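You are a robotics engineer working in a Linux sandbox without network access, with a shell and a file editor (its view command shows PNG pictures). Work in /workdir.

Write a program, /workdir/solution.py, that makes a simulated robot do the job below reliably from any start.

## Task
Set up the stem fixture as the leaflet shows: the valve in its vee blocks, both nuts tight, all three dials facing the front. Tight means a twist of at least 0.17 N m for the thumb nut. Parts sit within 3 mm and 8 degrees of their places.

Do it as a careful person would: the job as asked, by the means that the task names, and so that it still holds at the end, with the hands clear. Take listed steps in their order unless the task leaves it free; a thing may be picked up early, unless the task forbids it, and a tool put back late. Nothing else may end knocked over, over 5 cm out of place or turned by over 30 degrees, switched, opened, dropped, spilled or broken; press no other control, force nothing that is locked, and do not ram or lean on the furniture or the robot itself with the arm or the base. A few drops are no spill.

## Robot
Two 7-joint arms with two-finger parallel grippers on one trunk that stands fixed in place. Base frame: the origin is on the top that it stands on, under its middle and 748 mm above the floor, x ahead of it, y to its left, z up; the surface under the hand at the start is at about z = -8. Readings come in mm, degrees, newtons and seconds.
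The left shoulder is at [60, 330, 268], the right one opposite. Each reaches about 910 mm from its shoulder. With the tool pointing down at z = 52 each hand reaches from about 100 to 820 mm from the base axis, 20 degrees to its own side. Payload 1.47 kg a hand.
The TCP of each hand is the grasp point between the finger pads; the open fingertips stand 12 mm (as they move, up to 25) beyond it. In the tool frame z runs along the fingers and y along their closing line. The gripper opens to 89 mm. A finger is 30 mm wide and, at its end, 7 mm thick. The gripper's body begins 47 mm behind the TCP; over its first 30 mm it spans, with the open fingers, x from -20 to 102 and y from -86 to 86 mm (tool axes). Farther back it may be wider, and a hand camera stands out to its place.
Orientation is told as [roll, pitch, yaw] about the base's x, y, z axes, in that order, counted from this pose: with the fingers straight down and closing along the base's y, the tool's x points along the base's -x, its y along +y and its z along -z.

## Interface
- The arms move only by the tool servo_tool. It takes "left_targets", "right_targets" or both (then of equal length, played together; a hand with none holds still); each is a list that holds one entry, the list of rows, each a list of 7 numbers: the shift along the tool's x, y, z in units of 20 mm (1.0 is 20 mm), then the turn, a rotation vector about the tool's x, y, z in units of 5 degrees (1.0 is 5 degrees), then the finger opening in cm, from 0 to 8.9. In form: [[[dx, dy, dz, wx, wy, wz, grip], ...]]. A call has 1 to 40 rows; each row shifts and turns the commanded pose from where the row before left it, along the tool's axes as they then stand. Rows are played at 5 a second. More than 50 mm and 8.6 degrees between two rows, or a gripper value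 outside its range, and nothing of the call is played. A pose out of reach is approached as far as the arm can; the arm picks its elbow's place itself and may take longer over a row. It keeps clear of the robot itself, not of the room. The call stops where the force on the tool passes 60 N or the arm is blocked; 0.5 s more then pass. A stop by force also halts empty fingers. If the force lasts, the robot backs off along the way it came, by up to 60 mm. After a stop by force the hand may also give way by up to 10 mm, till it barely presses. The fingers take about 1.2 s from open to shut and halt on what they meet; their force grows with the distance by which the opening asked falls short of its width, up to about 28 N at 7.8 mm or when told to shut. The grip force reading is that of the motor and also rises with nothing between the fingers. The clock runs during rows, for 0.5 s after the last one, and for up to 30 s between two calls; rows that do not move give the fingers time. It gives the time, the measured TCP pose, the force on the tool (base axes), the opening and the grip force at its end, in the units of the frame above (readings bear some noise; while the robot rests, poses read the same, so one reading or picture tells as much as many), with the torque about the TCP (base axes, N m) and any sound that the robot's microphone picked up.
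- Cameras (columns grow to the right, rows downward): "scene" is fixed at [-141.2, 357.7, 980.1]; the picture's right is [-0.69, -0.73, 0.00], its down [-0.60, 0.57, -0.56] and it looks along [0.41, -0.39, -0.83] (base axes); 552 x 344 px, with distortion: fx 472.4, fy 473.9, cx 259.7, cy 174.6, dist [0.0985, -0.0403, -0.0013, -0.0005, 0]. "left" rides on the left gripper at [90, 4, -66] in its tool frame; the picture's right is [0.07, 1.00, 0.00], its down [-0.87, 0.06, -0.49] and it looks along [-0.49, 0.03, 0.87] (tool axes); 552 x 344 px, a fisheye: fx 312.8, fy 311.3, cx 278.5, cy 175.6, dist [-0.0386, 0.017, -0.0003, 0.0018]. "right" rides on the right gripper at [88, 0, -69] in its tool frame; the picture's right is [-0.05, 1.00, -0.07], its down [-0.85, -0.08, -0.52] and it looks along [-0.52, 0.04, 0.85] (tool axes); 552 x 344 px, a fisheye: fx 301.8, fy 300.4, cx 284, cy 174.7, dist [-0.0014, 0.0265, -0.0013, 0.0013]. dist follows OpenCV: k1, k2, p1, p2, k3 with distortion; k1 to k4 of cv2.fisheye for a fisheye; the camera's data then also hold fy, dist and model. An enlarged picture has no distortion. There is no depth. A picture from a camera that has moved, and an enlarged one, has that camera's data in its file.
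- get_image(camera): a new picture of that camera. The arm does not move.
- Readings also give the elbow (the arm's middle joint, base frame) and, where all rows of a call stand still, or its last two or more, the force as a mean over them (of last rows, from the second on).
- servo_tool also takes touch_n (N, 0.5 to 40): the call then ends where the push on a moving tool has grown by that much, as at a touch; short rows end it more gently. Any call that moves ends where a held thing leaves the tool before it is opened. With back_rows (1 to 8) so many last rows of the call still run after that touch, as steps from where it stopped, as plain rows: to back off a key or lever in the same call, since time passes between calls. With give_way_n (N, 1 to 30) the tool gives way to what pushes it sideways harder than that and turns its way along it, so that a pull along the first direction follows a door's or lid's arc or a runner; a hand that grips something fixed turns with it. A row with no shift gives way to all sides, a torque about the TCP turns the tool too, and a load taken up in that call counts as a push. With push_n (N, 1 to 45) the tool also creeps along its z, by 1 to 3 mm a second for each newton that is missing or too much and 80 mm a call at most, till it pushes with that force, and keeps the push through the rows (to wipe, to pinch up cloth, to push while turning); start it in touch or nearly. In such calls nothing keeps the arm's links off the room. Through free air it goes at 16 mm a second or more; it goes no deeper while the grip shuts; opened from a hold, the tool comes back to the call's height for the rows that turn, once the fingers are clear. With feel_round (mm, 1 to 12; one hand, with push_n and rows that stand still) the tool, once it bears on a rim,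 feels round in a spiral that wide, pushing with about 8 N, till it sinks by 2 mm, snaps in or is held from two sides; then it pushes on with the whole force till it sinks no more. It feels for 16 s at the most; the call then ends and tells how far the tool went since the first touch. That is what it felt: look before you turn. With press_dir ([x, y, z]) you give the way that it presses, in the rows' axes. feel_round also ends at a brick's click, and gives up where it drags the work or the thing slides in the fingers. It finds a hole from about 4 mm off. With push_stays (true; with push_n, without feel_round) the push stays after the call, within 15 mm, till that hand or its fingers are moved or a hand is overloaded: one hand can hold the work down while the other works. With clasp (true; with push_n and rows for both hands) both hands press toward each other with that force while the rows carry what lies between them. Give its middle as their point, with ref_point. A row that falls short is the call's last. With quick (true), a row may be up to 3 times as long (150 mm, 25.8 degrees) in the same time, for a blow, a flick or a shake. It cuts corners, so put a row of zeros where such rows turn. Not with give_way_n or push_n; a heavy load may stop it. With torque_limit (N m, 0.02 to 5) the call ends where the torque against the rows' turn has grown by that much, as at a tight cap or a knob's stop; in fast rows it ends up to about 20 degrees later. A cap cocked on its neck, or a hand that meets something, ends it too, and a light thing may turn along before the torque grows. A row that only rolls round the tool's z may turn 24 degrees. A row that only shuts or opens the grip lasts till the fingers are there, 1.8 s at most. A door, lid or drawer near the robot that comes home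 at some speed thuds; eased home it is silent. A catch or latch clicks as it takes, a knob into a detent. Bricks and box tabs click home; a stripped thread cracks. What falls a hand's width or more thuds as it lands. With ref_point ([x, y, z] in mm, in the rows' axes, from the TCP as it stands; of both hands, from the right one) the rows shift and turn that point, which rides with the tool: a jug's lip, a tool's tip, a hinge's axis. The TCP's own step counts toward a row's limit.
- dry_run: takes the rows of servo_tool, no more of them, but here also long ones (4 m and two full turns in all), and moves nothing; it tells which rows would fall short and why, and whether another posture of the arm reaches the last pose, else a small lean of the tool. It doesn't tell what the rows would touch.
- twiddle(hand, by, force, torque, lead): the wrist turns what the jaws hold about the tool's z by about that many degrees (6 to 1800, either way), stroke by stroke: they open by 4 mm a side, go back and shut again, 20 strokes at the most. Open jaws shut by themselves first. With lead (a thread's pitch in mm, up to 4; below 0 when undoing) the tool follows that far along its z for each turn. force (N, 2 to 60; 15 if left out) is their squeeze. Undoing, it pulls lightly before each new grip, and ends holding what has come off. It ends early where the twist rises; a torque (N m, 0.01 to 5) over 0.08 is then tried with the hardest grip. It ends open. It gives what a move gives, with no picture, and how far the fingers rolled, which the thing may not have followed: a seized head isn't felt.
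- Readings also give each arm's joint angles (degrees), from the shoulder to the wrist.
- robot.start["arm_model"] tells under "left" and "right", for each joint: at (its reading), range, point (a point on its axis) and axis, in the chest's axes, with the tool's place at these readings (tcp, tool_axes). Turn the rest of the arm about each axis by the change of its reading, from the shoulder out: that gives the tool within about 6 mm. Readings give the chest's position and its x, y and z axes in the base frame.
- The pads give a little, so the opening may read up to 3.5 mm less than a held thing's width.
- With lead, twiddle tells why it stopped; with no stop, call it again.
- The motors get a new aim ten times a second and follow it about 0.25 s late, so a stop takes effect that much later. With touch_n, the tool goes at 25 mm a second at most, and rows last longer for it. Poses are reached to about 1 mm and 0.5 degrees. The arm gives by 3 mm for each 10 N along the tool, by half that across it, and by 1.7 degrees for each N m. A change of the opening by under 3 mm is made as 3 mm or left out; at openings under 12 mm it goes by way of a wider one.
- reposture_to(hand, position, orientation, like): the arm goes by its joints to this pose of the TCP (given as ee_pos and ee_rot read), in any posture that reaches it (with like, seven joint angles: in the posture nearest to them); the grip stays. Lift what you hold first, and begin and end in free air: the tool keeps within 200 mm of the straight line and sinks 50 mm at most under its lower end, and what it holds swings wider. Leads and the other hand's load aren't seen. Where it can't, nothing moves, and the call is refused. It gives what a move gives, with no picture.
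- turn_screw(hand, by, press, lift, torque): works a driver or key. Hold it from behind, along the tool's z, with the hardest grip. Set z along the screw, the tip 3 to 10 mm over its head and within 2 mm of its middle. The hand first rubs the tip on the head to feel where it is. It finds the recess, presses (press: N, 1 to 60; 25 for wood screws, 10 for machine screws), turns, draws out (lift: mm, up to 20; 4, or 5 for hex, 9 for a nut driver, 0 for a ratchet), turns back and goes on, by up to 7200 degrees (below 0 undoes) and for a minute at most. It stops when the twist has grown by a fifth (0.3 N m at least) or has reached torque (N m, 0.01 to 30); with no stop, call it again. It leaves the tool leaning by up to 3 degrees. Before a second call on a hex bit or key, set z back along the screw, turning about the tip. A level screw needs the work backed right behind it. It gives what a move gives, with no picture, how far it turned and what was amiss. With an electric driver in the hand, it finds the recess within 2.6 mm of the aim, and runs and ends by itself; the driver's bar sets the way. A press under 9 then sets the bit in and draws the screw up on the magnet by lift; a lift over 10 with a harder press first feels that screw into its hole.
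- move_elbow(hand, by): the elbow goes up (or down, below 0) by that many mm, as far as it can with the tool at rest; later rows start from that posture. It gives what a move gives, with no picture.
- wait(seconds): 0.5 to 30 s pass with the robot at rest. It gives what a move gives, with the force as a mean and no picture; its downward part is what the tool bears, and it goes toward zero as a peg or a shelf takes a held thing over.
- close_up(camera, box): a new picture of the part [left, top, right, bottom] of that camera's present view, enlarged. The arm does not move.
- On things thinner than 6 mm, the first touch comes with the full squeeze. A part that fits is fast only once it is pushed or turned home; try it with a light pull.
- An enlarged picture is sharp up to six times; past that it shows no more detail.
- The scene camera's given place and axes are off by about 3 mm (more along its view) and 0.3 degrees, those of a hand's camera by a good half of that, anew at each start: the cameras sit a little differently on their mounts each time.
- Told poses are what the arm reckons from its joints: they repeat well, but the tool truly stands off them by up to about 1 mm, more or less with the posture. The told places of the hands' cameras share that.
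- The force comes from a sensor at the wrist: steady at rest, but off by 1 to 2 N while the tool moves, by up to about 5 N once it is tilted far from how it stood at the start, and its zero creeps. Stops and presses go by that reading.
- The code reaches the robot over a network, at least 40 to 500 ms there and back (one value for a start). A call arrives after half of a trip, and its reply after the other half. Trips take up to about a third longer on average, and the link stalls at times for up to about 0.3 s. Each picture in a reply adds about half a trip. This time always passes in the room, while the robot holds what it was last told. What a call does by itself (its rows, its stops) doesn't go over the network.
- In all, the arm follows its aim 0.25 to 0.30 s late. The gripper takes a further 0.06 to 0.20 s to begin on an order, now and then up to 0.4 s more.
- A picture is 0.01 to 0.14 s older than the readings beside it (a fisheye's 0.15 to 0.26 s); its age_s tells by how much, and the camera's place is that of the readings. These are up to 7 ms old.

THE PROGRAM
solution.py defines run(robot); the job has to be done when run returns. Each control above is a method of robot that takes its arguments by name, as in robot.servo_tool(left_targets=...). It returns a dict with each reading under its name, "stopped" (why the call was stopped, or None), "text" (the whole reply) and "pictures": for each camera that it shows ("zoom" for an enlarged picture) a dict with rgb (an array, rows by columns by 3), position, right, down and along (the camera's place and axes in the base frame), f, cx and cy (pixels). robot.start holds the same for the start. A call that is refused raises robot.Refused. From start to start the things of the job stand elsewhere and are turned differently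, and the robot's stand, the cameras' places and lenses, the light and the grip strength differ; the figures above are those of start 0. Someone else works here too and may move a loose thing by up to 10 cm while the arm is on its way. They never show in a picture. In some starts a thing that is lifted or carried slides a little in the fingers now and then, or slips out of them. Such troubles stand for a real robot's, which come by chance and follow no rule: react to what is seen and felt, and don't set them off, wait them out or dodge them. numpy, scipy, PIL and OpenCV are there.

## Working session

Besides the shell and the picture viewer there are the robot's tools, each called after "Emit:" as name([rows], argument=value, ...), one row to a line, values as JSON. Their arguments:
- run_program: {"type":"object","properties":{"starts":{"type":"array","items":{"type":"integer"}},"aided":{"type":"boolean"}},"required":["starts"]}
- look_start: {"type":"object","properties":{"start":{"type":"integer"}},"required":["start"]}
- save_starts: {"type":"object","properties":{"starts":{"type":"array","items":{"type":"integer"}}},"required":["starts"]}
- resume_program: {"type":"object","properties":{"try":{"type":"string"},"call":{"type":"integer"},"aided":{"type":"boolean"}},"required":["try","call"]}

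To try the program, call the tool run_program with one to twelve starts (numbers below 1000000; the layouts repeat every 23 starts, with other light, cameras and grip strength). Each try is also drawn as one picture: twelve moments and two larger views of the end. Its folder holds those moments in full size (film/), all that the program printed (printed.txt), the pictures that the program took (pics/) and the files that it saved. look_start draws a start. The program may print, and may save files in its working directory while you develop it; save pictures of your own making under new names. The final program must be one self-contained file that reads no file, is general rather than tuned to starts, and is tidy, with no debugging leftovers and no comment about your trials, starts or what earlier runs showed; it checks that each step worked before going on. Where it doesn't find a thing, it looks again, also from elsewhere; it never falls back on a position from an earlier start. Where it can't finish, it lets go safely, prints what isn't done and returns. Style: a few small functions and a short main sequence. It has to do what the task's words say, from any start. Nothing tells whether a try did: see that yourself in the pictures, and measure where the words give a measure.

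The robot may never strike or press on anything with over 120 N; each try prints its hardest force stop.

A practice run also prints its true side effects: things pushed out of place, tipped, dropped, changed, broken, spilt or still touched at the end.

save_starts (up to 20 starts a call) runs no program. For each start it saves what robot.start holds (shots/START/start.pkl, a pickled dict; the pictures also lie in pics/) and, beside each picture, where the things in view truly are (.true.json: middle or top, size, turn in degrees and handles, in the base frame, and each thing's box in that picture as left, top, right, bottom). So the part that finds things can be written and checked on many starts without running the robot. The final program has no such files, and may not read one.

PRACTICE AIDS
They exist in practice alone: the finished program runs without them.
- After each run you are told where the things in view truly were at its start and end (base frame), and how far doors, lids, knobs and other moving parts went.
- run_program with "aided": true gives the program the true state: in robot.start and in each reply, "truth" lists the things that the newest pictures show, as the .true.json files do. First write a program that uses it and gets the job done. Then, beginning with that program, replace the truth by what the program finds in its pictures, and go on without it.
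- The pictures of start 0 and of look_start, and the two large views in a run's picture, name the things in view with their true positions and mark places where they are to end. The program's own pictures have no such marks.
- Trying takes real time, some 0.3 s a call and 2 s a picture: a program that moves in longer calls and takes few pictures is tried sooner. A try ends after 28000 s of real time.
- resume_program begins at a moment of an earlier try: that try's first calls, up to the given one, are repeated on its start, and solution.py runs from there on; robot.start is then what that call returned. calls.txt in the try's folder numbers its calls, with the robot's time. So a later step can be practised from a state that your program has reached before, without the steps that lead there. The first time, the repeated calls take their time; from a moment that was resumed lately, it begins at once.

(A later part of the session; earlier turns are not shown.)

```bash
cd /workdir && cat src/e_arm.py src/f_bench.py src/g_survey.py
```

```text
# ---------------------------------------------------------------- obstacles

class Relief:
    """The height of the highest thing over each spot, also with everything widened by each of the MARGINS."""
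    CELL, CORNER, SIZE, MARGINS = 1.5, np.array([-300, -1000]), np.array([960, 1340]), (1, 3, 8)

    def __init__(self, things, floor):
        self.floor, heights = floor, np.full(self.SIZE, floor, np.float32)
        for thing in things:
            for corners, planes in zip(thing.shape.solids, thing.shape.planes):
                self.raise_to(heights, apply(thing.pose, corners), planes @ inv(thing.pose))
        self.maps = [cv2.dilate(heights, cv2.getStructuringElement(cv2.MORPH_ELLIPSE, (2 * m + 1,) * 2))
                     for m in self.MARGINS]

    def raise_to(self, heights, corners, planes):
        cells = np.round((corners[:, :2] - self.CORNER) / self.CELL).astype(np.int32)
        low, high = np.clip([cells.min(0), cells.max(0)], 0, self.SIZE - 1)
        shadow = np.zeros(high - low + 1, np.uint8)
        cv2.fillConvexPoly(shadow, cv2.convexHull(np.int32(cells - low)[:, ::-1].copy()), 1)
        cells, roof = np.argwhere(shadow) + low, planes[planes[:, 2] > .05]
        top = (-((cells * self.CELL + self.CORNER) @ roof[:, :2].T + roof[:, 3]) / roof[:, 2]).min(1)
        heights[tuple(cells.T)] = np.maximum(heights[tuple(cells.T)], top)

    def headroom(self, poses, points):
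        """For each margin and pose: how far the points, carried by that pose, stay above everything."""
        room, points = np.zeros((3, len(poses))), np.float32(np.c_[points, np.ones(len(points))].T)
        for first in range(0, len(poses), 100):
            placed = np.float32(poses[first:first + 100, :3]) @ points
            i, j = (np.int32(placed[:, k] / self.CELL + float(.5 - self.CORNER[k] / self.CELL)).clip(0, self.SIZE[k] - 1)
                    for k in (0, 1))
            cells = i * self.SIZE[1] + j
            room[:, first:first + 100] = [(placed[:, 2] - heights.take(cells)).min(1) for heights in self.maps]
        return room

    def crowding(self, poses, points):
        """A cost for each pose that grows as the points come near things, and is infinite if they touch."""
        tight, near, wide = self.headroom(poses, points)
        return np.where(tight < 1.2, np.inf, 1.5 * (near < 1.2) + .3 * (wide < 1.2) + .6 * ramp(near, 4, 1.2))


def robot_body(shoulders):
    """The feet of the arms and the mast between them."""
    solids = [lathe([(56, -10), (50, 60)]), box([-90, 80], [-28, 28], [60, 102]),
              np.vstack([ring(20, 100), ring(20, 700, shift(-220, 0, 0))])]
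    for x, y, _ in shoulders:
        solids += [box([x - 88, x + 84], [y - 70, y + 70], [-10, 1]), lathe([(64, 0), (64, 14)], shift(x, y, 0)),
                   lathe([(50, 0), (52, 330)], shift(x, y, 0))]
    return Thing('robot', Shape([('dark', solid) for solid in solids]), SAME, True)


# ---------------------------------------------------------------- the hands

DOWN, WIDE_OPEN = UPSIDE_DOWN, 88.


class Mishap(Exception):
    """A step did not go as planned."""


def fingertip(opening):
    """How far the fingertips stand beyond the TCP."""
    return np.sqrt(55 ** 2 - (opening / 2 - 9) ** 2) - 30


@lru_cache(64)
def fingers(narrow, wide):
    """The room that the fingers take up between two openings."""
    inner, outer, tip = narrow / 2, wide / 2, max(fingertip(narrow), fingertip(wide))
    knuckle = (inner + 3, tip - 42), (outer + 18, tip - 41), (min(outer + 62, 86), tip - 68), (86, -77), (12, -77)
    solids = [box([-15.5, 15.5], [inner, outer + 7], [tip - 44, tip]),
              box([-8, 8], [inner + 7, outer + 13], [tip - 44, tip - 8]),
              np.array([(x, y, z) for x in (-15, 15) for y, z in knuckle])]
    return Shape([('dark', solid * [1, side, 1]) for solid in solids for side in (-1, 1)])


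def between(a, b, step, degrees=8.):
    """Poses on the straight way from a to b, without a."""
    rotation = rotation_vector(inv(a) @ b)
    count = int(max(distance(a, b) / step, norm(rotation) / degrees)) + 1
    return [moved_to(a @ turn(rotation * t), a[:3, 3] * (1 - t) + b[:3, 3] * t) for t in np.arange(1, count + 1) / count]


class Hand:
    def __init__(self, robot, side):
        self.robot, self.side, self.outward = robot, side, 1 if side == 'left' else -1
        self.read(robot.start)
        self.opening, self.lens = self.width, robot.start['pictures'][side]
        self.mount = inv(self.pose) @ camera_pose(self.lens)
        self.mount_error, self.table_colour, self.parked, self.snags = SAME, None, False, []
        self.shoulder = np.add(robot.start['chest position'], robot.start['arm_model'][side]['point'][0])
        camera = box([-18, 22], [-22, 22], [-36, 17]) + self.mount[:3, 3]
        self.body = Shape([('dark', np.vstack([box([-22, 22], [-60, 60], [-47]), box([-40, 40], [-62, 62], [-95, -150])])),
                           ('dark', camera), ('dark', np.vstack([camera[::2], box([35], [-12, 12], [-110, -150])])),
                           ('dark', lathe([(48, -150), (52, -290)], sides=12))])

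    def read(self, reply):
        self.reply, self.width, self.still = reply, reply[f'{self.side}_grip_width'], False
        tilt = Rotation.from_euler('xyz', reply[f'{self.side}_ee_rot'], degrees=True).as_rotvec(degrees=True)
        self.pose = shift(*reply[f'{self.side}_ee_pos']) @ turn(tilt) @ DOWN
        self.force = np.array(reply[f'{self.side}_wrist_force'])
        self.roll = reply[f'{self.side}_joint angles'][6] * self.outward

    def rows(self, poses):
        steps = inv([self.pose, *poses[:-1]]) @ poses
        return np.c_[steps[:, :3, 3] / 20, rotation_vector(steps) / 5, np.full(len(steps), self.opening / 10)].tolist()

    def play(self, poses, **options):
        """Moves through the poses; tells whether it got through without a stop."""
        rows = self.rows(poses)
        for first in range(0, len(rows), 40):
            self.read(self.robot.servo_tool(**{f'{self.side}_targets': [rows[first:first + 40]]}, **options))
            if self.reply['stopped']:
                return False
        return True

    def move(self, pose, step=40., **options):
        return self.play(between(self.pose, pose, step), **options)

    def rise(self, height, step=25., **options):
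        return self.move(shift(0, 0, height) @ self.pose, step, **options)

    def settle(self):
        if not self.still:
            self.read(self.robot.wait(seconds=.5))
            self.still = True

    def grip(self, opening):
        self.opening = opening
        self.play([self.pose])

    def reaches(self, poses):
        """Asks the robot whether the arm can follow these poses from where it is."""
        chosen = np.unique(np.linspace(0, len(poses) - 1, 40).round().astype(int))
        try:
            reply = self.robot.dry_run(**{f'{self.side}_targets': [self.rows(np.array(poses)[chosen])]})
        except self.robot.Refused:
            return False
        return 'every row is in reach' in reply['text']

    def skin(self, narrow, wide):
        return np.vstack([fingers(round(narrow), round(wide)).skin, self.body.skin])

    def posture(self, poses):
        """Bearing from the shoulder, lean from straight down and wrist roll (0: camera outward) of tool poses."""
        heading = bearing(poses[:, :3, 3] - 200 * poses[:, :3, 2] - self.shoulder)
        local = Rotation.from_euler('z', -heading, degrees=True).as_matrix() @ poses[:, :3, :3]
        lean = unit(np.cross(-Z, local[:, :, 2])) * angle(-Z, local[:, :, 2])[:, None]
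        return heading, lean, bearing(Rotation.from_rotvec(-lean, degrees=True).apply(local[:, :, 0].copy()))

    def strain(self, poses):
        """A cost for each tool pose that grows toward the arm's limits and near poses that gave trouble."""
        _, lean, roll = self.posture(poses)
        wrist = poses[:, :3, 3] - 247 * poses[:, :3, 2] - self.shoulder
        stretch, out, tilt = norm(wrist, axis=1), norm(wrist[:, :2], axis=1), norm(lean, axis=1)
        cost = (stretch / 1500 + 3 * ramp(stretch, 640, 730) + 3 * ramp(out, 260, 130) + (tilt / 50) ** 2 + .3 * (tilt > 3)
                + (roll / 200) ** 2 + 2 * ramp(abs(roll) + abs(lean[:, 0]), 140, 200))
        for snag in self.snags:
            cost += 2 * np.exp(-(((poses - snag) / [.7, .7, .35, 70]) ** 2).sum((1, 2)))
        return np.where((stretch > 730) | (out < 120) | (tilt > 68), np.inf, cost)

    def route(self, start, roll, goal, relief, skin):
        """Poses that lead from above start to above goal over everything, or None."""
        ends = np.array([start, goal])
        headings, leans, rolls = self.posture(ends)
        rolls[0] += 360 * round((roll - rolls[0]) / 360)
        offsets = ends[:, :3, 3] - self.shoulder
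        ends = np.c_[headings, leans, rolls, bearing(offsets), norm(offsets[:, :2], axis=1), offsets[:, 2]]
        count = int(max(distance(start, goal) / 30, norm(np.diff(leans, axis=0)) / 5, np.ptp(headings + rolls) / 6.5)) + 1
        poses = np.array([shift(*self.shoulder + apply(turn(v[5] * Z), [v[6], 0, v[7]]))
                          @ turn(v[0] * Z) @ turn(v[1:4]) @ turn((v[4] + 180) * Z) @ DOWN
                          for v in np.linspace(*ends, 3 * count + 1)])
        tight, _, wide = relief.headroom(poses, skin)
        over_floor = (poses[:, 2, :3] @ skin.T).min(1) + poses[:, 2, 3] - relief.floor
        needed = poses[:, 2, 3] + np.maximum(22 - np.maximum(wide, tight - 90), 68 - over_floor).clip(0)
        needed = sliding_window_view(np.pad(needed, 3, 'edge'), 7).max(1)
        poses[:, 2, 3] = np.minimum(np.maximum.accumulate(needed), np.maximum.accumulate(needed[::-1])[::-1])
        return list(poses[::3]) if needed.max() < 560 else None

    def follow(self, poses):
        steps = [pose for a, b in zip([self.pose] + poses, poses) for pose in between(a, b, 46, 8.4)]
        if not self.play(steps):
            raise Mishap(self.reply['stopped'])

    def picture(self, point, radius):
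        """An enlarged picture of the ball about a point, in multiples of the table's colour, without the fingers."""
        local = apply(inv(self.pose @ self.mount), point)
        middle = [self.lens['cx'], self.lens['cy']] + unit(local[:2]) * np.radians(angle(local, Z)) * self.lens['f']
        half, size = max(22, self.lens['f'] * np.arctan(radius / norm(local))), np.array(self.lens['rgb'].shape[1::-1])
        window = np.r_[np.clip(middle - half, 0, size - 40), np.clip(middle + half, 40, size)]
        shot = self.robot.close_up(camera=self.side, box=window.astype(int).tolist())['pictures']['zoom']
        view = View(None, camera_pose(shot) @ self.mount_error, shot['f'], (shot['cx'], shot['cy']), side=self.side)
        tool = camera_pose(shot) @ inv(self.mount)
        apart = round(self.width) + 9 * (self.opening == 0)
        own = fingers(apart, apart).solids + self.body.solids[:1]
        free = covered(view, [apply(tool, solid) for solid in own], shot['rgb'].shape[:2], 3) == 0
        if self.table_colour is None:
            self.table_colour = commonest_colour(shot['rgb'][free])
        view.image = np.dstack([shot['rgb'] / self.table_colour, free]).astype(np.float32)
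        return view


def camera_pose(shot):
    axes = Rotation.from_matrix(np.c_[shot['right'], shot['down'], shot['along']])
    return shift(*shot['position']) @ turn(axes.as_rotvec(degrees=True))


def commonest_colour(colours):
    logs = np.log(colours[colours.min(1) > 30][::47] + 1.)
    hues = logs[:, [0, 2]] - logs[:, [1]]
    alike = norm(hues - hues[::60, None], axis=2) < .06
    return np.exp(np.median(logs[alike[alike.sum(1).argmax()]], 0))


# ---------------------------------------------------------------- the bench: what is known of it, and getting about

SIGHT_LINES = np.array([Z] + [apply(spin @ turn(lean * Y), Z) for lean in (16, 32, 48) for spin in spins(10)])


class Bench:
    def __init__(self, robot):
        self.hands = [Hand(robot, side) for side in ('left', 'right')]
        self.things = [robot_body([hand.shoulder for hand in self.hands])]
        self.floor, self.scale, self.last_loss = -8., 1., None

    def named(self, *names):
        return [thing for thing in self.things if thing.name in names]

    def loose(self, *names):
        return [thing for thing in self.named(*names or COUNTS) if not thing.fixed]

    @property
    def plate(self):
        return self.named('plate')[0]

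    def forget(self, part):
        self.things.remove(part)
        self.last_loss = np.r_[part.middle[:2], self.floor]

    def relief(self, *without):
        return Relief([thing for thing in self.things if thing not in without], self.floor)

    def travel(self, hand, goal, relief, load=()):
        """Takes a hand over everything to a pose; tells whether the arm could."""
        hand.opening = 0 if load else WIDE_OPEN
        skin = np.vstack([hand.skin(hand.width, max(hand.width, hand.opening)), *load])
        way = hand.route(hand.pose, hand.roll, goal, relief, skin)
        if not way or not hand.reaches(way + [goal]):
            hand.snags.append(goal)
            return False
        hand.parked = False
        hand.follow(way + [goal])
        return True

    def park(self, hand):
        """Swings an arm out to its side, as far as there is room."""
        relief, swings = self.relief(), np.array([70, 55, 40, 20, 0, -15])
        poses = np.array([shift(*hand.shoulder) @ turn(a * hand.outward * Z) @ shift(290, 0, 60)
                          @ turn(100 * hand.outward * Z) @ DOWN for a in swings])
        for pose in poses[relief.headroom(poses, lathe([(190, 0)]))[0] > 0]:
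            hand.parked = hand.parked or self.travel(hand, pose, relief)

    def make_room(self, hand):
        for other in self.hands:
            if other is not hand and not other.parked:
                self.park(other)

    def picture(self, hand, point, radius):
        hand.settle()
        view = hand.picture(point, radius)
        view.screens = self.named('robot', 'leaflet')
        return view

    def aim(self, point, away, direction=Z, hands=None):
        """Brings a camera to look at a point from about that direction; gives the hand that carries it."""
        lines = apply(swing(Z, direction), SIGHT_LINES)
        lines = [line for line in lines if not any(hidden(thing, [point], point + away * line)[0]
                                                   for thing in self.named('robot', 'leaflet'))]
        relief, options = self.relief(), {}
        for hand in hands or self.hands:
            held = spins(18) @ DOWN @ turn(20 * Y) @ shift(*-hand.mount[:3, 3])
            poses = np.vstack([shift(*point + away * line) @ swing(Z, line) @ held for line in lines or [Z]])
            costs = ((angle(apply_each(poses, hand.mount[:3, 3]) - point, direction) / 28) ** 2 + .5 * hand.parked
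                     + abs(hand.posture(poses)[2] - hand.roll) / 300)
            clear = relief.headroom(poses, 1.25 * hand.skin(88, 88)[::3])[2] > 25
            options[hand] = poses, np.where(clear, costs, np.inf)
        for _ in range(8):
            totals = {hand: costs + hand.strain(poses) for hand, (poses, costs) in options.items()}
            hand = min(totals, key=lambda h: totals[h].min())
            if np.isfinite(totals[hand].min()):
                self.make_room(hand)
                if self.travel(hand, options[hand][0][totals[hand].argmin()], relief):
                    return hand
        raise Mishap('no camera can be brought to look there')

    def look(self, point, radius, away, direction=Z, hands=None):
        return self.picture(self.aim(point, away, direction, hands), point, radius)


# ---------------------------------------------------------------- getting to know the bench

SURE, LIKELY = .62, .4


def find_plate(bench):
    """Looks down with both hands, from farther forward if need be; gives the pictures that show the plate."""
    shape, relief = shape_of('plate', 1.02), Relief(bench.things, 200)
    for ahead, lean in ((340, 28), (440, 34), (280, 12)):
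        views = []
        for hand in sorted(bench.hands, key=lambda h: h.outward * h.pose[1, 3]):
            lookout = shift(ahead, 270 * hand.outward, 420) @ turn(90 * hand.outward * Z) @ DOWN @ turn(lean * Y)
            bench.travel(hand, lookout, relief)
        for hand in bench.hands:
            views.append(bench.picture(hand, apply(hand.pose, [-60, 0, 400]), 400))
        score, pose = find_large(shape, [p for view in views for p in tone_spots(shape, view, bench.floor)], views)
        if score > .3:
            bench.things.append(Thing('plate', shape, pose, True))
            return views
    raise Mishap('the plate is not to be seen')


def find_leaflet(bench, views):
    """Notes the leaflet beside the plate, and the wall behind it, as things to keep clear of."""
    sides = bench.plate.pose @ spins(2)
    score, pose = best_of(find_large(shape_of('leaflet edge', 1.), apply(side, box([-80, 80], [220], [0])), views,
                                     side @ turn(-24 * Z) @ spins(25, 50), 110) for side in sides)
    if score < .12:
        raise Mishap('the leaflet is not to be seen')
    leaflet = Thing('large leaflet', shape_of('leaflet', 1.3), pose, True)
    bench.things += [leaflet, Thing('wall', shape_of('wall', 1.), pose, True)]
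    for x in (-200, 200):
        with suppress(Mishap):
            views = views + [bench.look(apply(pose, [x, 0, 0]), 240, 480, unit(Z - .4 * pose[:3, 1]))]
    left, right = leaflet_ends(pose, views)
    leaflet.name, leaflet.shape = 'leaflet', shape_of('leaflet', (right - left) / 400)
    leaflet.pose = pose @ shift((left + right) / 2, 0, 0)


def pictures_round_plate(bench, hand):
    """Pictures from low over the plate, with the hand turned another way for each."""
    bench.make_room(hand)
    relief, views = bench.relief(), []
    for x, roll in ((-80, 90), (80, 90), (0, 0), (0, -90)):
        spot = apply(bench.plate.pose, [x, 0, PLATE_TOP])
        heading = bearing(spot - hand.shoulder) - roll * hand.outward + 180
        if bench.travel(hand, shift(*spot + 115 * Z) @ turn(heading * Z) @ DOWN, relief):
            views.append(bench.picture(hand, spot + 25 * hand.pose[:3, 0], 115))
    return views


def fit_plate(pose, scale, views, hands, reaches):
    """Fits the plate's pose and size and each camera's error together; gives (match, pose, scale, errors)."""
    shape, sides = shape_of('plate', scale), [hand.side for hand in hands]

    def pose_in(x, view):
        error, offset = np.split(x[5:].reshape(2, 9)[sides.index(view.side)], [6])
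        placed = shift(*offset) @ pose @ nudge([*x[:3], 0, 0, x[3]]) @ np.diag([1 + x[4]] * 3 + [1])
        return view.pose @ inv(nudge(error)) @ inv(view.pose) @ placed

    x = adjust(shape, pose_in, [6, 6, 6, 2, .03] + 2 * [1.5, 1.5, 2, .15, .15, .15, .7, .7, .01], views, reaches)
    score = np.mean([match(shape, pose_in(x, view), [view]) for view in views])
    return score, pose @ nudge([*x[:3], 0, 0, x[3]]), round(scale * (1 + x[4]), 3), x[5:].reshape(2, 9)


def measure_plate(bench):
    """Settles which side is the plate's front, the size of the kit, the table's height and the cameras' errors."""
    views = [view for hand in bench.hands for view in pictures_round_plate(bench, hand)]
    if not views:
        raise Mishap('the plate is out of reach')
    coarse = [view.halved() for view in views]
    _, pose, scale, _ = best_of(fit_plate(bench.plate.pose, scale, coarse, bench.hands, (8, 6, 4, 3, 2, 2))
                                for scale in (.98, 1.02, 1.06))
    _, pose, bench.scale, errors = best_of(fit_plate(pose @ spin, scale, views, bench.hands, (8, 6, 4, 3, 2, 2))
                                           for spin in spins(2))
    bench.plate.pose, bench.plate.shape, bench.floor = pose, shape_of('plate', bench.scale), pose[2, 3]
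    for hand, error in zip(bench.hands, errors):
        hand.mount_error = nudge(error)


def level_at(bench, point):
    """The spot on the table, tray or plate that lies under a point."""
    tops = [apply(thing.pose, thing.shape.solids[0])[:, 2].max() for thing in bench.named(*SUPPORTS)
            if (abs(apply(inv(thing.pose), point)[:2]) < thing.shape.solids[0].max(0)[:2]).all()]
    return np.r_[point[:2], max(tops, default=bench.floor)]


def find_tray(bench, views):
    shape = shape_of('tray', bench.scale)
    points = [point for view in views for point in tone_spots(shape, view, bench.floor)]
    for point in points + list(apply(bench.plate.pose, box([320, -320], [20], [0]))):
        with suppress(Mishap):
            view = bench.look(point, 240, 450)
            score, pose = find_large(shape, tone_spots(shape, view, bench.floor), [view], spreads=ON_LEVEL)
            if score > .35:
                bench.things.append(Thing('tray', shape, pose, True))
                return


def note_long(bench, hand, view):
    """Adds the bridge and the valve to the known things, if they are new and the view shows them."""
    for name, turns, slack in (('bridge', spins(45, 180), 105), ('valve', spins(60) @ ON_SIDE, 20)):
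        shape = shape_of(name, bench.scale)
        for point in tone_spots(shape, view, bench.floor):
            if not bench.named(name) and in_open(view, [point])[0] and view.shows(np.array([point]))[0]:
                score, pose = find_large(shape, [level_at(bench, point)], [view], turns, slack, freedom(name, turns[0]))
                if score > .25:
                    close = bench.picture(hand, pose[:3, 3], shape.radius + 30)
                    score, pose = track(shape, pose, [close], freedom(name, pose), 25)
                if score > LIKELY:
                    bench.things.append(Thing(name, shape, pose))


def note_small(bench, view, point):
    """Adds the small part that a close view shows at a point, if it shows one."""
    found, view = [], view.without(bench.things, 1)
    for handy, name in product((True, False), ('vee block', 'bush', 'nut', 'end stop', 'pillar', 'dial')):
        if best_of(found)[0] < SURE or (handy and name != 'dial'):
            found.append((*find_small(name, shape_of(name, bench.scale), level_at(bench, point), view, handy), name))
    score, pose, name = best_of(found)
    if score > LIKELY:
        shape, sight = shape_of(name, bench.scale), pose[:3, 3] - view.eye
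        gap = apply(pose, shape.corners)[:, 2].min() - level_at(bench, pose[:3, 3])[2]
        bench.things.append(Thing(name, shape, shift(*-gap * sight / sight[2]) @ pose))


def inspect(bench, point, tried):
    """Looks at the bench about a point, and closely at everything there that is not known."""
    hand = bench.aim(point, 430)
    view = bench.picture(hand, point, 240)
    note_long(bench, hand, view)
    for _ in range(16):
        spots = [spot for spot in busy_spots(view.without(bench.things, 3), bench.floor)
                 if in_work_area(bench, spot, 100) and all(norm(spot - old) > 14 for old in tried)]
        if not spots:
            break
        tried.append(spots[0])
        note_small(bench, bench.picture(hand, spots[0], 72), spots[0])
    return view


def in_work_area(bench, points, margin):
    return (abs(apply(inv(bench.plate.pose), points)[..., :2]) < [520 + margin, 260 + margin]).all(-1) & (points[..., 0] > 0)


def search(bench, names, near):
    """Looks over the bench, beginning near a point, till all things of these names are known."""
    for margin in (0, 100):
        spots = box(range(20, 1000, 40), range(-900, 901, 40), [bench.floor])
        spots = spots[in_work_area(bench, spots, margin)]
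        for thing in bench.named('robot', 'leaflet', 'wall'):
            spots = spots[thing.shape.outside(apply(inv(thing.pose), spots + 20 * Z)) > 0]
        point, tried = near, []
        while len(spots) and any(len(bench.named(name)) < COUNTS[name] for name in names):
            with suppress(Mishap):
                view = inspect(bench, point, tried)
                spots = spots[~(view.shows(spots) & in_open(view, spots))]
            spots = spots[norm(spots - point, axis=1) > 70]
            if len(spots):
                worth = (norm(spots - spots[:, None], axis=2) < 190) @ np.exp(-norm(spots - point, axis=1) / 500)
                point = spots[worth.argmax()]
```

```bash
cd /workdir && cat src/h_plan.py src/i_carry.py src/j_job.py dev/debug.py dev/x_trace.py dev/x_nut.py lg.sh
```

```text
# ---------------------------------------------------------------- choosing a hand and a grip

PLAY = 9.  # how much wider than a part the fingers open


@dataclass
class Plan:
    """A hand takes a part of that width at the tool pose pick and lets it go at place."""
    cost: float = np.inf
    part: Thing = None
    hand: Hand = None
    width: float = 0.
    pick: np.ndarray = None
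    place: np.ndarray = None

    @property
    def goal(self):
        return self.place @ inv(self.pick) @ self.part.pose


@lru_cache
def grips(name, scale, central):
    """For each way to grip a part: its width, tool poses in the part's frame and their costs."""
    ways, corners = [], shape_of(name, scale).corners
    for x, z, heading, width, across, along, cost in GRIPS[name]:
        frame, tip = shift(x * scale, 0, z * scale) @ turn(heading * Z), fingertip(width * scale)
        pitches, offsets = ([0], [0]) if central else (np.arange(0, 360, 7.5), [-10, -5, 0, 5, 10])
        options = np.array(list(product(pitches, offsets, [-7, -3, 0, 2.5, 5, 8, 12])))
        tools = np.array([frame @ turn(pitch * Y) @ DOWN @ shift(off, 0, depth - tip) for pitch, off, depth in options])
        patch = apply(frame, box(np.linspace(-across, across, 7), [0], np.linspace(-along, along, 7)) * scale)
        inside = np.array([apply_each(inv(tools), point) for point in patch])
        held = ramp(np.minimum(15.5 - abs(inside[..., 0]), tip - inside[..., 2]), 0, 4).mean(0)
        proud = corners[abs(apply(inv(frame), corners)[:, 1]) > width * scale / 2 + .5][::4]
        for corner in proud:
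            spot = apply_each(inv(tools), corner)
            held[(abs(spot[:, 0]) < 17) & (spot[:, 2] < tip + 1.5)] = 0
        costs = cost + 2.5 * ramp(held, .7, .1) ** 2 + (options[:, 1] / 18) ** 2 + options[:, 2] / 200
        ways.append((width * scale, tools[held > .17], costs[held > .17]))
    return ways


def plan_move(bench, part, goals, goal_costs=0., central=False):
    """The cheapest way to take a part to one of the goals in one go."""
    relief, best = bench.relief(part), Plan()
    starts = part.pose @ symmetries(part.name)
    for lean, (width, tools, costs) in product((5, 68), grips(part.name, bench.scale, central)):
        picks, places = starts[:, None] @ tools, goals[:, None] @ tools
        steep = [poses[..., 2, 2] < -np.cos(np.radians(lean)) for poses in (picks, places)]
        usable = steep[0].any(0) & steep[1].any(0) & (costs + .5 + (lean > 5) < best.cost)
        if not usable.any():
            continue
        pick_costs, place_costs = (handling_costs(bench, relief, poses, chosen & usable, width)
                                   for poses, chosen in zip((picks, places), steep))
        place_costs += np.reshape(goal_costs, (-1, 1))
        totals = costs + pick_costs.min(1) + place_costs.min(1) + [[.15 * hand.parked] for hand in bench.hands]
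        h, k = np.unravel_index(totals.argmin(), totals.shape)
        if totals[h, k] < best.cost:
            best = Plan(totals[h, k], part, bench.hands[h], width,
                        picks[pick_costs[h, :, k].argmin(), k], places[place_costs[h, :, k].argmin(), k])
    return best


def handling_costs(bench, relief, poses, chosen, width):
    """For each hand and each of the chosen tool poses: the cost of opening or shutting the fingers there."""
    costs = np.full((2, *chosen.shape), np.inf)
    costs[:, chosen] = [hand.strain(poses[chosen]) for hand in bench.hands]
    chosen = np.isfinite(costs).any(0)
    jaws = fingers(round(width), round(width + PLAY)).skin
    costs[:, chosen] += relief.crowding(poses[chosen], jaws)
    for hand, own in zip(bench.hands, costs):
        chosen = np.isfinite(own)
        own[chosen] += np.where(relief.headroom(poses[chosen], hand.body.skin[::3])[2] > 4, 0, np.inf)
    return costs


def free_spot(bench, part):
    """A clear spot of the table that both hands reach well, away from where a part lies."""
    spots = box(range(160, 620, 20), range(-500, 501, 20), [bench.floor])
    spots = spots[in_work_area(bench, spots, -50)]
    relief, poses = bench.relief(part), np.array([shift(*spot) for spot in spots])
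    costs = sum(ramp(abs(norm((spots - hand.shoulder)[:, :2], axis=1) - 430), 50, 500) for hand in bench.hands)
    for radius, weight in ((10, 9), (30, 9), (50, 3), (70, .6), (100, .2)):
        costs += weight * (relief.headroom(poses, ring(radius, 1))[2] < 0)
    return spots[(costs + (norm(spots - part.middle, axis=1) < 60)).argmin()]


def plan_aside(bench, part):
    """The cheapest way to lay a part on a clear spot, if possible in a handier way."""
    spot, rests = free_spot(bench, part), RESTS[part.name]
    rolls = spins(12) if part.name in ROUND else symmetries(part.name)
    goals, costs = zip(*[(laid(part.shape, spin @ rest @ roll, spot), 3. * rank) for rank, rest in enumerate(rests)
                         for spin in spins(12) for roll in (rolls[::6] if part.name in ROUND else rolls)])
    return plan_move(bench, part, np.array(goals), costs)


# ---------------------------------------------------------------- taking, carrying and fitting

def above(pose, relief, skin, clearance, least):
    """The pose raised by at least `least`, and so far that the skin clears everything."""
    return shift(0, 0, max(least, clearance - relief.headroom(np.array([pose]), skin)[1, 0])) @ pose


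def among(bench, view, *subjects):
    """The view with everything near the first subject, but for the subjects, as what may hide them."""
    view.screens = [thing for thing in bench.things if thing not in subjects and thing.name != 'wall'
                    and norm(thing.middle - subjects[0].middle) < thing.shape.radius + subjects[0].shape.radius + 50]
    return view


def confirm(bench, part, views):
    """Brings a part's pose up to date, or forgets the part if it is gone."""
    views = [among(bench, view, part) for view in views]
    score, pose = track(part.shape, part.pose, views, freedom(part.name, part.pose), 10)
    if score < .33:
        bench.forget(part)
        raise Mishap(f'the {part.name} is not where it was')
    part.pose = pose


def reach(hand, pose):
    """Moves to a pose, and corrects what the arm falls short by."""
    for _ in range(3):
        if not hand.move(pose, 12):
            raise Mishap(hand.reply['stopped'])
        if distance(hand.pose, pose) < .35:
            break


def hover_over(bench, plan, views):
    """Brings the open hand over a part and has a last look at it; corrects the plan by what it sees."""
    hand, part, relief = plan.hand, plan.part, bench.relief()
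    bench.make_room(hand)
    if not bench.travel(hand, above(plan.pick, relief, hand.skin(plan.width, WIDE_OPEN), 20, 50), relief):
        raise Mishap(f'the {part.name} is out of reach')
    before = part.pose
    confirm(bench, part, views + [bench.picture(hand, part.middle, part.shape.radius + 25)])
    if distance(before, part.pose) > 6:
        raise Mishap(f'the {part.name} has moved')
    plan.pick = part.pose @ inv(before) @ plan.pick


def grasp(hand, pick, width):
    """Lowers the fingers round a part and shuts them."""
    closing = pick[:3, 1]
    way_in = Z - closing * closing[2]
    hand.grip(width + PLAY)
    reach(hand, shift(*way_in / way_in[2] * (hand.pose[2, 3] - pick[2, 3] - 5)) @ pick)
    if hand.move(pick, touch_n=5) or distance(hand.pose, pick) < 1.5:
        hand.grip(0)
        if -3.5 < hand.width - width < 2:
            return
        hand.grip(width + PLAY)
    hand.snags.append(pick)
    hand.rise(60)
    raise Mishap('the fingers did not get hold')


def in_hand(bench, plan, view, held):
    """How the part sits in the fingers, as its pose in the tool's frame."""
    hand, part, spreads = plan.hand, plan.part, (3, .6, 3, 1, 6, 1)
    part.pose = hand.pose @ held
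    among(bench, view, part)
    found = [refine(part.shape, part.pose, [view], spreads, hand.pose)]
    for x, z, pitch in product((0, -4, 4), (0, 5), (0, -14, 14)):
        if best_of(found)[0] < SURE:
            slid = shift(x, 0, z + 12) @ turn(pitch * Y) @ shift(0, 0, -12)
            found.append(refine(part.shape, hand.pose @ slid @ held, [view], spreads, hand.pose))
    score, part.pose = best_of(found)
    if score < .3:
        raise Mishap(f'the {part.name} sits askew in the fingers')
    return inv(hand.pose) @ part.pose


def drift_of(bench, base, view):
    """The small move that takes a fixed thing from where it is thought to be to where the view shows it."""
    score, pose = refine(base.shape, base.pose, [among(bench, view, base)], (3, 3, .3, .01, .01, 1))
    if score < .25:
        raise Mishap(f'the {base.name} is not where it was')
    pivot = moved_to(SAME, base.middle)
    step = adjust(base.shape, lambda x, _: pivot @ nudge(x) @ inv(pivot) @ pose, (2, 2, .3, .01, .01, 1), [view], (4, 3, 2))
    return pivot @ nudge(step) @ inv(pivot) @ pose @ inv(base.pose)


def lower(hand, place):
    """Lowers what the hand holds till it bears; tells whether it got home."""
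    hand.move(shift(0, 0, -3) @ place, touch_n=4)
    if hand.pose[2, 3] > place[2, 3] + 1.8:
        hand.play([hand.pose] * 3, push_n=10, feel_round=3, press_dir=(-hand.pose[2, :3]).tolist())
    return hand.pose[2, 3] < place[2, 3] + 1.8


def let_go(hand, width):
    hand.grip(width + PLAY)
    hand.rise(55)


def deliver(bench, plan, goal, held, base):
    """Carries a held part over its goal, looks at both, and lowers it."""
    hand, part, relief = plan.hand, plan.part, bench.relief(plan.part)
    load = apply(held, part.shape.skin)
    hover = above(goal @ inv(held), relief, np.vstack([load, hand.skin(plan.width, plan.width)]), 14, 20)
    if not bench.travel(hand, hover, relief, [load]):
        raise Mishap('the place is out of reach')
    for _ in range(3):
        middle = apply(hand.pose @ held, part.shape.middle)
        view = bench.picture(hand, (2 * middle + goal[:3, 3]) / 3, max(70, min(part.shape.radius + 20, 100)))
        held = in_hand(bench, plan, view, held)
        place = (drift_of(bench, base, view) if base else SAME) @ goal @ inv(held)
        reach(hand, moved_to(place, np.r_[place[:2, 3], hand.pose[2, 3]]))
        if lower(hand, place) or not base:
            part.pose = hand.pose @ held
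            return
        hand.rise(hover[2, 3] - hand.pose[2, 3], 10)
    raise Mishap(f'the {part.name} does not go home')


def carry(bench, plan, views=(), base=None):
    """Takes a part to the plan's goal and keeps hold of it there; else puts it back or notes its loss."""
    hand, part, goal = plan.hand, plan.part, plan.goal
    hover_over(bench, plan, list(views))
    way = hand.route(plan.pick, hand.roll, plan.place, bench.relief(part), apply(inv(plan.pick) @ part.pose, part.shape.corners))
    if not way or not hand.reaches([plan.pick, *way, plan.place]):
        hand.snags.append(plan.place if hand.reaches([plan.pick]) else plan.pick)
        raise Mishap(f'the {part.name} cannot be carried that way')
    grasp(hand, plan.pick, plan.width)
    start, held = part.pose, inv(hand.pose) @ part.pose
    try:
        hand.rise(20, 8)
        deliver(bench, plan, goal, held, base)
    except Mishap:
        part.pose = hand.pose @ held
        if hand.width > 2 and put_back(bench, plan, held):
            part.pose = start
        bench.forget(part)
        raise


def put_back(bench, plan, held):
    hand, load = plan.hand, apply(held, plan.part.shape.skin)
    hand.snags.append(plan.place)
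    with suppress(Mishap):
        if bench.travel(hand, shift(0, 0, 30) @ plan.pick, bench.relief(plan.part), [load]):
            hand.move(plan.pick, touch_n=3)
            let_go(hand, plan.width)
            return True
    return False


# ---------------------------------------------------------------- the job

STEPS = ([('vee block', x, PLATE_TOP + 15.8) for x in VEE_PINS] + [('end stop', x, PLATE_TOP + 18.65) for x in STOP_PINS]
         + [('valve', np.mean(STOP_PINS), PLATE_TOP + 26.9)] + [('pillar', x, PLATE_TOP + 24.85) for x in STUDS]
         + [('bridge', 0, BRIDGE_TOP - 5.7)] + [('nut', x, BRIDGE_TOP + 7.15) for x in STUDS]
         + [('bush', x, BRIDGE_TOP - 1.7) for x in GAUGE_HOLES] + [('dial', x, BRIDGE_TOP + 30) for x in GAUGE_HOLES])


def touch_plate(bench):
    """Feels the plate's height with each hand, and shifts the camera's place to agree with it."""
    spots = bench.plate.pose @ np.array([shift(x, y, PLATE_TOP * bench.scale) for x, y, _ in
                                         box([0, -20, 20, -60, 60, -90, 90], [0, -32, 32], [0])])
    poses, gaps = np.vstack([spot @ spins(4) @ DOWN @ shift(0, 0, -fingertip(0)) for spot in spots]), []
    for hand in sorted(bench.hands, key=lambda h: h.parked):
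        relief = bench.relief()
        pose = poses[(relief.crowding(shift(0, 0, 5) @ poses, hand.skin(0, 0)) + hand.strain(poses)).argmin()]
        bench.make_room(hand)
        if bench.travel(hand, shift(0, 0, 100) @ pose, relief):
            hand.grip(0)
            if hand.move(shift(0, 0, 7) @ pose, touch_n=6) and not hand.rise(-14, 1, touch_n=3):
                hand.settle()
                gaps.append(hand.pose[2, 3] - pose[2, 3])
                hand.mount_error = inv(hand.mount) @ shift(0, 0, -gaps[-1]) @ hand.mount @ hand.mount_error
            hand.rise(100)
    lift = np.mean(gaps or [0])
    bench.floor += lift
    for thing in bench.things:
        thing.pose = shift(0, 0, lift) @ thing.pose


def examine(bench, part):
    """A close look from above at a part that does not stand on a face; gives the pictures."""
    if freedom(part.name, part.pose) != FREE:
        return []
    views = [bench.look(part.middle, part.shape.radius + 25, 220)]
    confirm(bench, part, views)
    return views


def lay_aside(bench, part):
    views = examine(bench, part)
    plan = plan_aside(bench, part)
    if not plan.hand:
        raise Mishap(f'the {part.name} cannot be gripped')
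    carry(bench, plan, views)
    let_go(plan.hand, plan.width)
    bench.forget(part)


def fit_once(bench, name, seat):
    """One attempt to bring a part of that name to its seat; tells whether it is there."""
    search(bench, COUNTS, bench.last_loss)
    for part in bench.loose():
        if bench.plate.shape.outside(apply(inv(bench.plate.pose) @ part.pose, part.shape.corners) * [1, 1, 0] + 7 * Z).min() < -3:
            lay_aside(bench, part)
            return False
    goals = seat @ (spins(24) if name == 'dial' else symmetries(name))
    costs = (name == 'dial') * np.sqrt(angle(goals[:, :3, 0], seat[:3, 0]) / 180)
    part = min(bench.loose(name), key=lambda p: plan_move(bench, p, goals, costs, name == 'nut').cost)
    views = examine(bench, part)
    plan = plan_move(bench, part, goals, costs, name == 'nut')
    if plan.cost > 9:
        lay_aside(bench, part)
        return False
    carry(bench, plan, views, bench.named('bridge')[0] if name in ('bush', 'dial') else bench.plate)
    let_go(plan.hand, plan.width)
    plan.hand.grip(WIDE_OPEN)
    view = among(bench, bench.picture(plan.hand, part.middle, part.shape.radius + 25), part)
    score, part.pose = refine(part.shape, part.pose, [view], (2, 2, 2, 4, 4, 4))
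    part.fixed = True
    return True


def run(robot):
    bench = Bench(robot)
    views = find_plate(bench)
    find_leaflet(bench, views)
    measure_plate(bench)
    find_tray(bench, views)
    search(bench, COUNTS, bench.plate.middle)
    touch_plate(bench)
    for name, x, z in STEPS:
        seat = bench.plate.pose @ shift(x * bench.scale, 0, z * bench.scale) @ turn(-90 * Y * (name == 'valve'))
        for _ in range(6):
            with suppress(Mishap):
                if fit_once(bench, name, seat):
                    break
        else:
            print('Not done:', name)
            return


# ================= DEBUG HARNESS (not part of the final program)
import pickle as _pk, time as _time, traceback as _tb, os as _os, resource as _rs
np.set_printoptions(precision=1, suppress=True, linewidth=220)
_LOG = open('log.txt', 'w'); _VIEWS = open('views.pkl', 'wb'); _S = dict(n=0, call=0, t=0, truth={}, bench=None, last=None)
def log(*a): print(f"[{_S['call']} t{_S['t']:.0f} c{_time.process_time():.0f}]", *a, file=_LOG, flush=True)
def P(T):
    if T is None: return None
    return '(%.1f %.1f %.1f|x%.0f z%.0f/%.0f)' % (*T[:3, 3], bearing(T[:3, 0]), angle(T[:3, 2], Z), bearing(T[:3, 2]))
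class _Spy:
    def __init__(s, r): s._r = r; s.start = r.start; s.Refused = r.Refused
    def __getattr__(s, k):
        f = getattr(s._r, k)
        def g(**kw):
            _S['call'] += 1
            try: r = f(**kw)
            except s.Refused as e:
                log('  REFUSED', k, e); raise
            _S['t'] = r.get('t', _S['t']); _S['last'] = r
            if k in ('servo_tool', 'twiddle', 'reposture_to', 'move_elbow'):
                side = kw.get('hand') or ('left' if 'left_targets' in kw else 'right')
                o = {a: np.round(b, 2).tolist() for a, b in kw.items() if 'targets' not in a and a != 'hand'}
                n = len(kw[side + '_targets'][0]) if k == 'servo_tool' else k
                extra = [l for l in r['text'].split('\n') if l.strip() and not l.startswith(('t:', 'left_', 'right_', 'chest', 'truth', 'left joints', 'right joints'))]
                log('  .', side[0], n, o or '', np.array(r[side + '_ee_pos']), np.round(r[side + '_ee_rot']).astype(int), 'F', np.array(r[side + '_wrist_force']),
                    'w', r[side + '_grip_width'], 'J', np.round(r[side + '_joint angles']).astype(int), ' '.join(extra)[:420])
            if k == 'dry_run' and 'every row is in reach' not in r['text']: log('  dry', r['text'][:330].replace('\n', ' '))
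            return r
        return g
_pic = Hand.picture
def _picture(self, point, radius):
    v = _pic(self, point, radius); b = _S['bench']; v.n = _S['n']
    _pk.dump(dict(n=v.n, call=_S['call'], side=self.side, pose=v.pose, focal=v.focal, centre=v.centre, colour=self.table_colour, mask=cv2.imencode('.png', np.uint8(v.image[..., 3]))[1],
                  tool=self.pose, width=self.width, mount=self.mount, mount_error=self.mount_error, point=point, radius=radius, truth=_S['last'].get('truth'), floor=b.floor, scale=b.scale,
                  caller='/'.join(f.name for f in _tb.extract_stack()[-5:-1]), things=[(t.name, t.pose, t.fixed) for t in b.things]), _VIEWS); _VIEWS.flush()
    log('  pic', v.n, self.side, np.array(point), round(radius), 'f', round(v.focal)); _S['n'] += 1
    return v
Hand.picture = _picture
_init = Bench.__init__
def _binit(self, robot): _S['bench'] = self; _init(self, robot)
Bench.__init__ = _binit
_minit = Mishap.__init__
def _mi(self, *a): log('MISHAP', *a); _minit(self, *a)
Mishap.__init__ = _mi
def _show(x):
    if isinstance(x, np.ndarray): return P(x) if x.shape == (4, 4) else str(x) if x.size < 9 else f'<{x.shape}>'
    if isinstance(x, Thing): return x.name + P(x.pose)
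    if isinstance(x, Hand): return x.side
    if isinstance(x, View): return f"v{getattr(x, 'n', '')}"
    if isinstance(x, (Bench, Shape, Relief)): return ''
    if isinstance(x, (list, tuple)): return '[' + ' '.join(_show(y) for y in x[:6]) + ']'
    if isinstance(x, (float, np.floating)): return '%.2f' % x
    if hasattr(x, '__dataclass_fields__'): return _show(list(vars(x).values()))
    return str(x)[:60]
def trace(*names):
    def wrap(f):
        def g(*a, **k):
            t = _time.process_time(); r = f(*a, **k)
            log(f.__name__, _show(a), '->', _show(r), 'cpu %.1f' % (_time.process_time() - t)); return r
        return g
    for n in names:
        if n in globals(): globals()[n] = wrap(globals()[n])
#EXTRA
_run = run
def run(robot):
    t = _time.time()
    try: _run(_Spy(robot))
    except Exception:
        log(_tb.format_exc()); print(_tb.format_exc()[-700:])
trace('plan_move','examine','confirm','track','in_hand','drift_of','lower','fit_once','touch_plate','measure_plate','note_small','leaflet_ends','free_spot')
_fs=find_small
def find_small(name, shape, point, view, handy):
    r=_fs(name, shape, point, view, handy)
    if r[0]>.3: log('    small',name,handy,_show(r))
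    return r
_rf=refine
def refine(*a,**k):
    r=_rf(*a,**k); c=_tb.extract_stack()[-2].name
    if c in('in_hand','drift_of','fit_once','seated'): log('    refine',c,'%.2f'%r[0],'shift',(r[1]-a[1])[:3,3],'turn',rotation_vector(r[1]@inv(a[1])))
    return r
_deliver=deliver
def deliver(bench, plan, goal, held, base):
    if plan.part.name!='nut' or not base: return _deliver(bench, plan, goal, held, base)
    h=plan.hand; part=plan.part
    _deliver(bench, plan, shift(0,0,(STUD_TOP-BRIDGE_TOP)*bench.scale-1)@goal, held, base)
    h.rise(-20,2,touch_n=3); h.settle(); log('NUT bottom above bridge',(h.pose@held)[2,3]-goal[2,3]); part.pose=h.pose@held
    for k in range(8):
        h.read(h.robot.twiddle(hand=h.side,by=360 if k<2 else 720,lead=1.25,torque=.25)); h.opening=h.width
        v=among(bench,bench.picture(h,part.middle,35),part)
        sc,part.pose=best_of(refine(part.shape,shift(0,0,-d)@part.pose,[v],(.5,.5,3,1,1,1)) for d in (0,2,4,6))
        log('NUT',k,sc,(part.pose-goal)[:3,3],'tool',(h.pose@held-goal)[:3,3])
        if part.pose[2,3]-goal[2,3]<1 and 'twist' in h.reply['text']: break
#!/bin/bash
# lg.sh run start from to [width]  : log lines between call numbers
awk -v a=$3 -v b=$4 '{n=substr($1,2)+0; if(n>=a&&n<=b) print}' runs/$(printf %03d $1)_start$2/log.txt | sed -E 's/(left|right) joints allow[^]]*\]//; s/the force on the tool changed by as much as was asked[^.]*\.?/TOUCH/; s/ +/ /g; s/\[ /[/g; s/ cpu 0\.[0-9]//; s/stopped in row ([0-9]+) \((left|right) hand\):/@\1/; s/ t[0-9]+ c[0-9]+\]/]/' | if [ -z "$J" ]; then sed -E 's/ J \[[^]]*\]//'; else cat; fi | cut -c1-${5:-260}
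```

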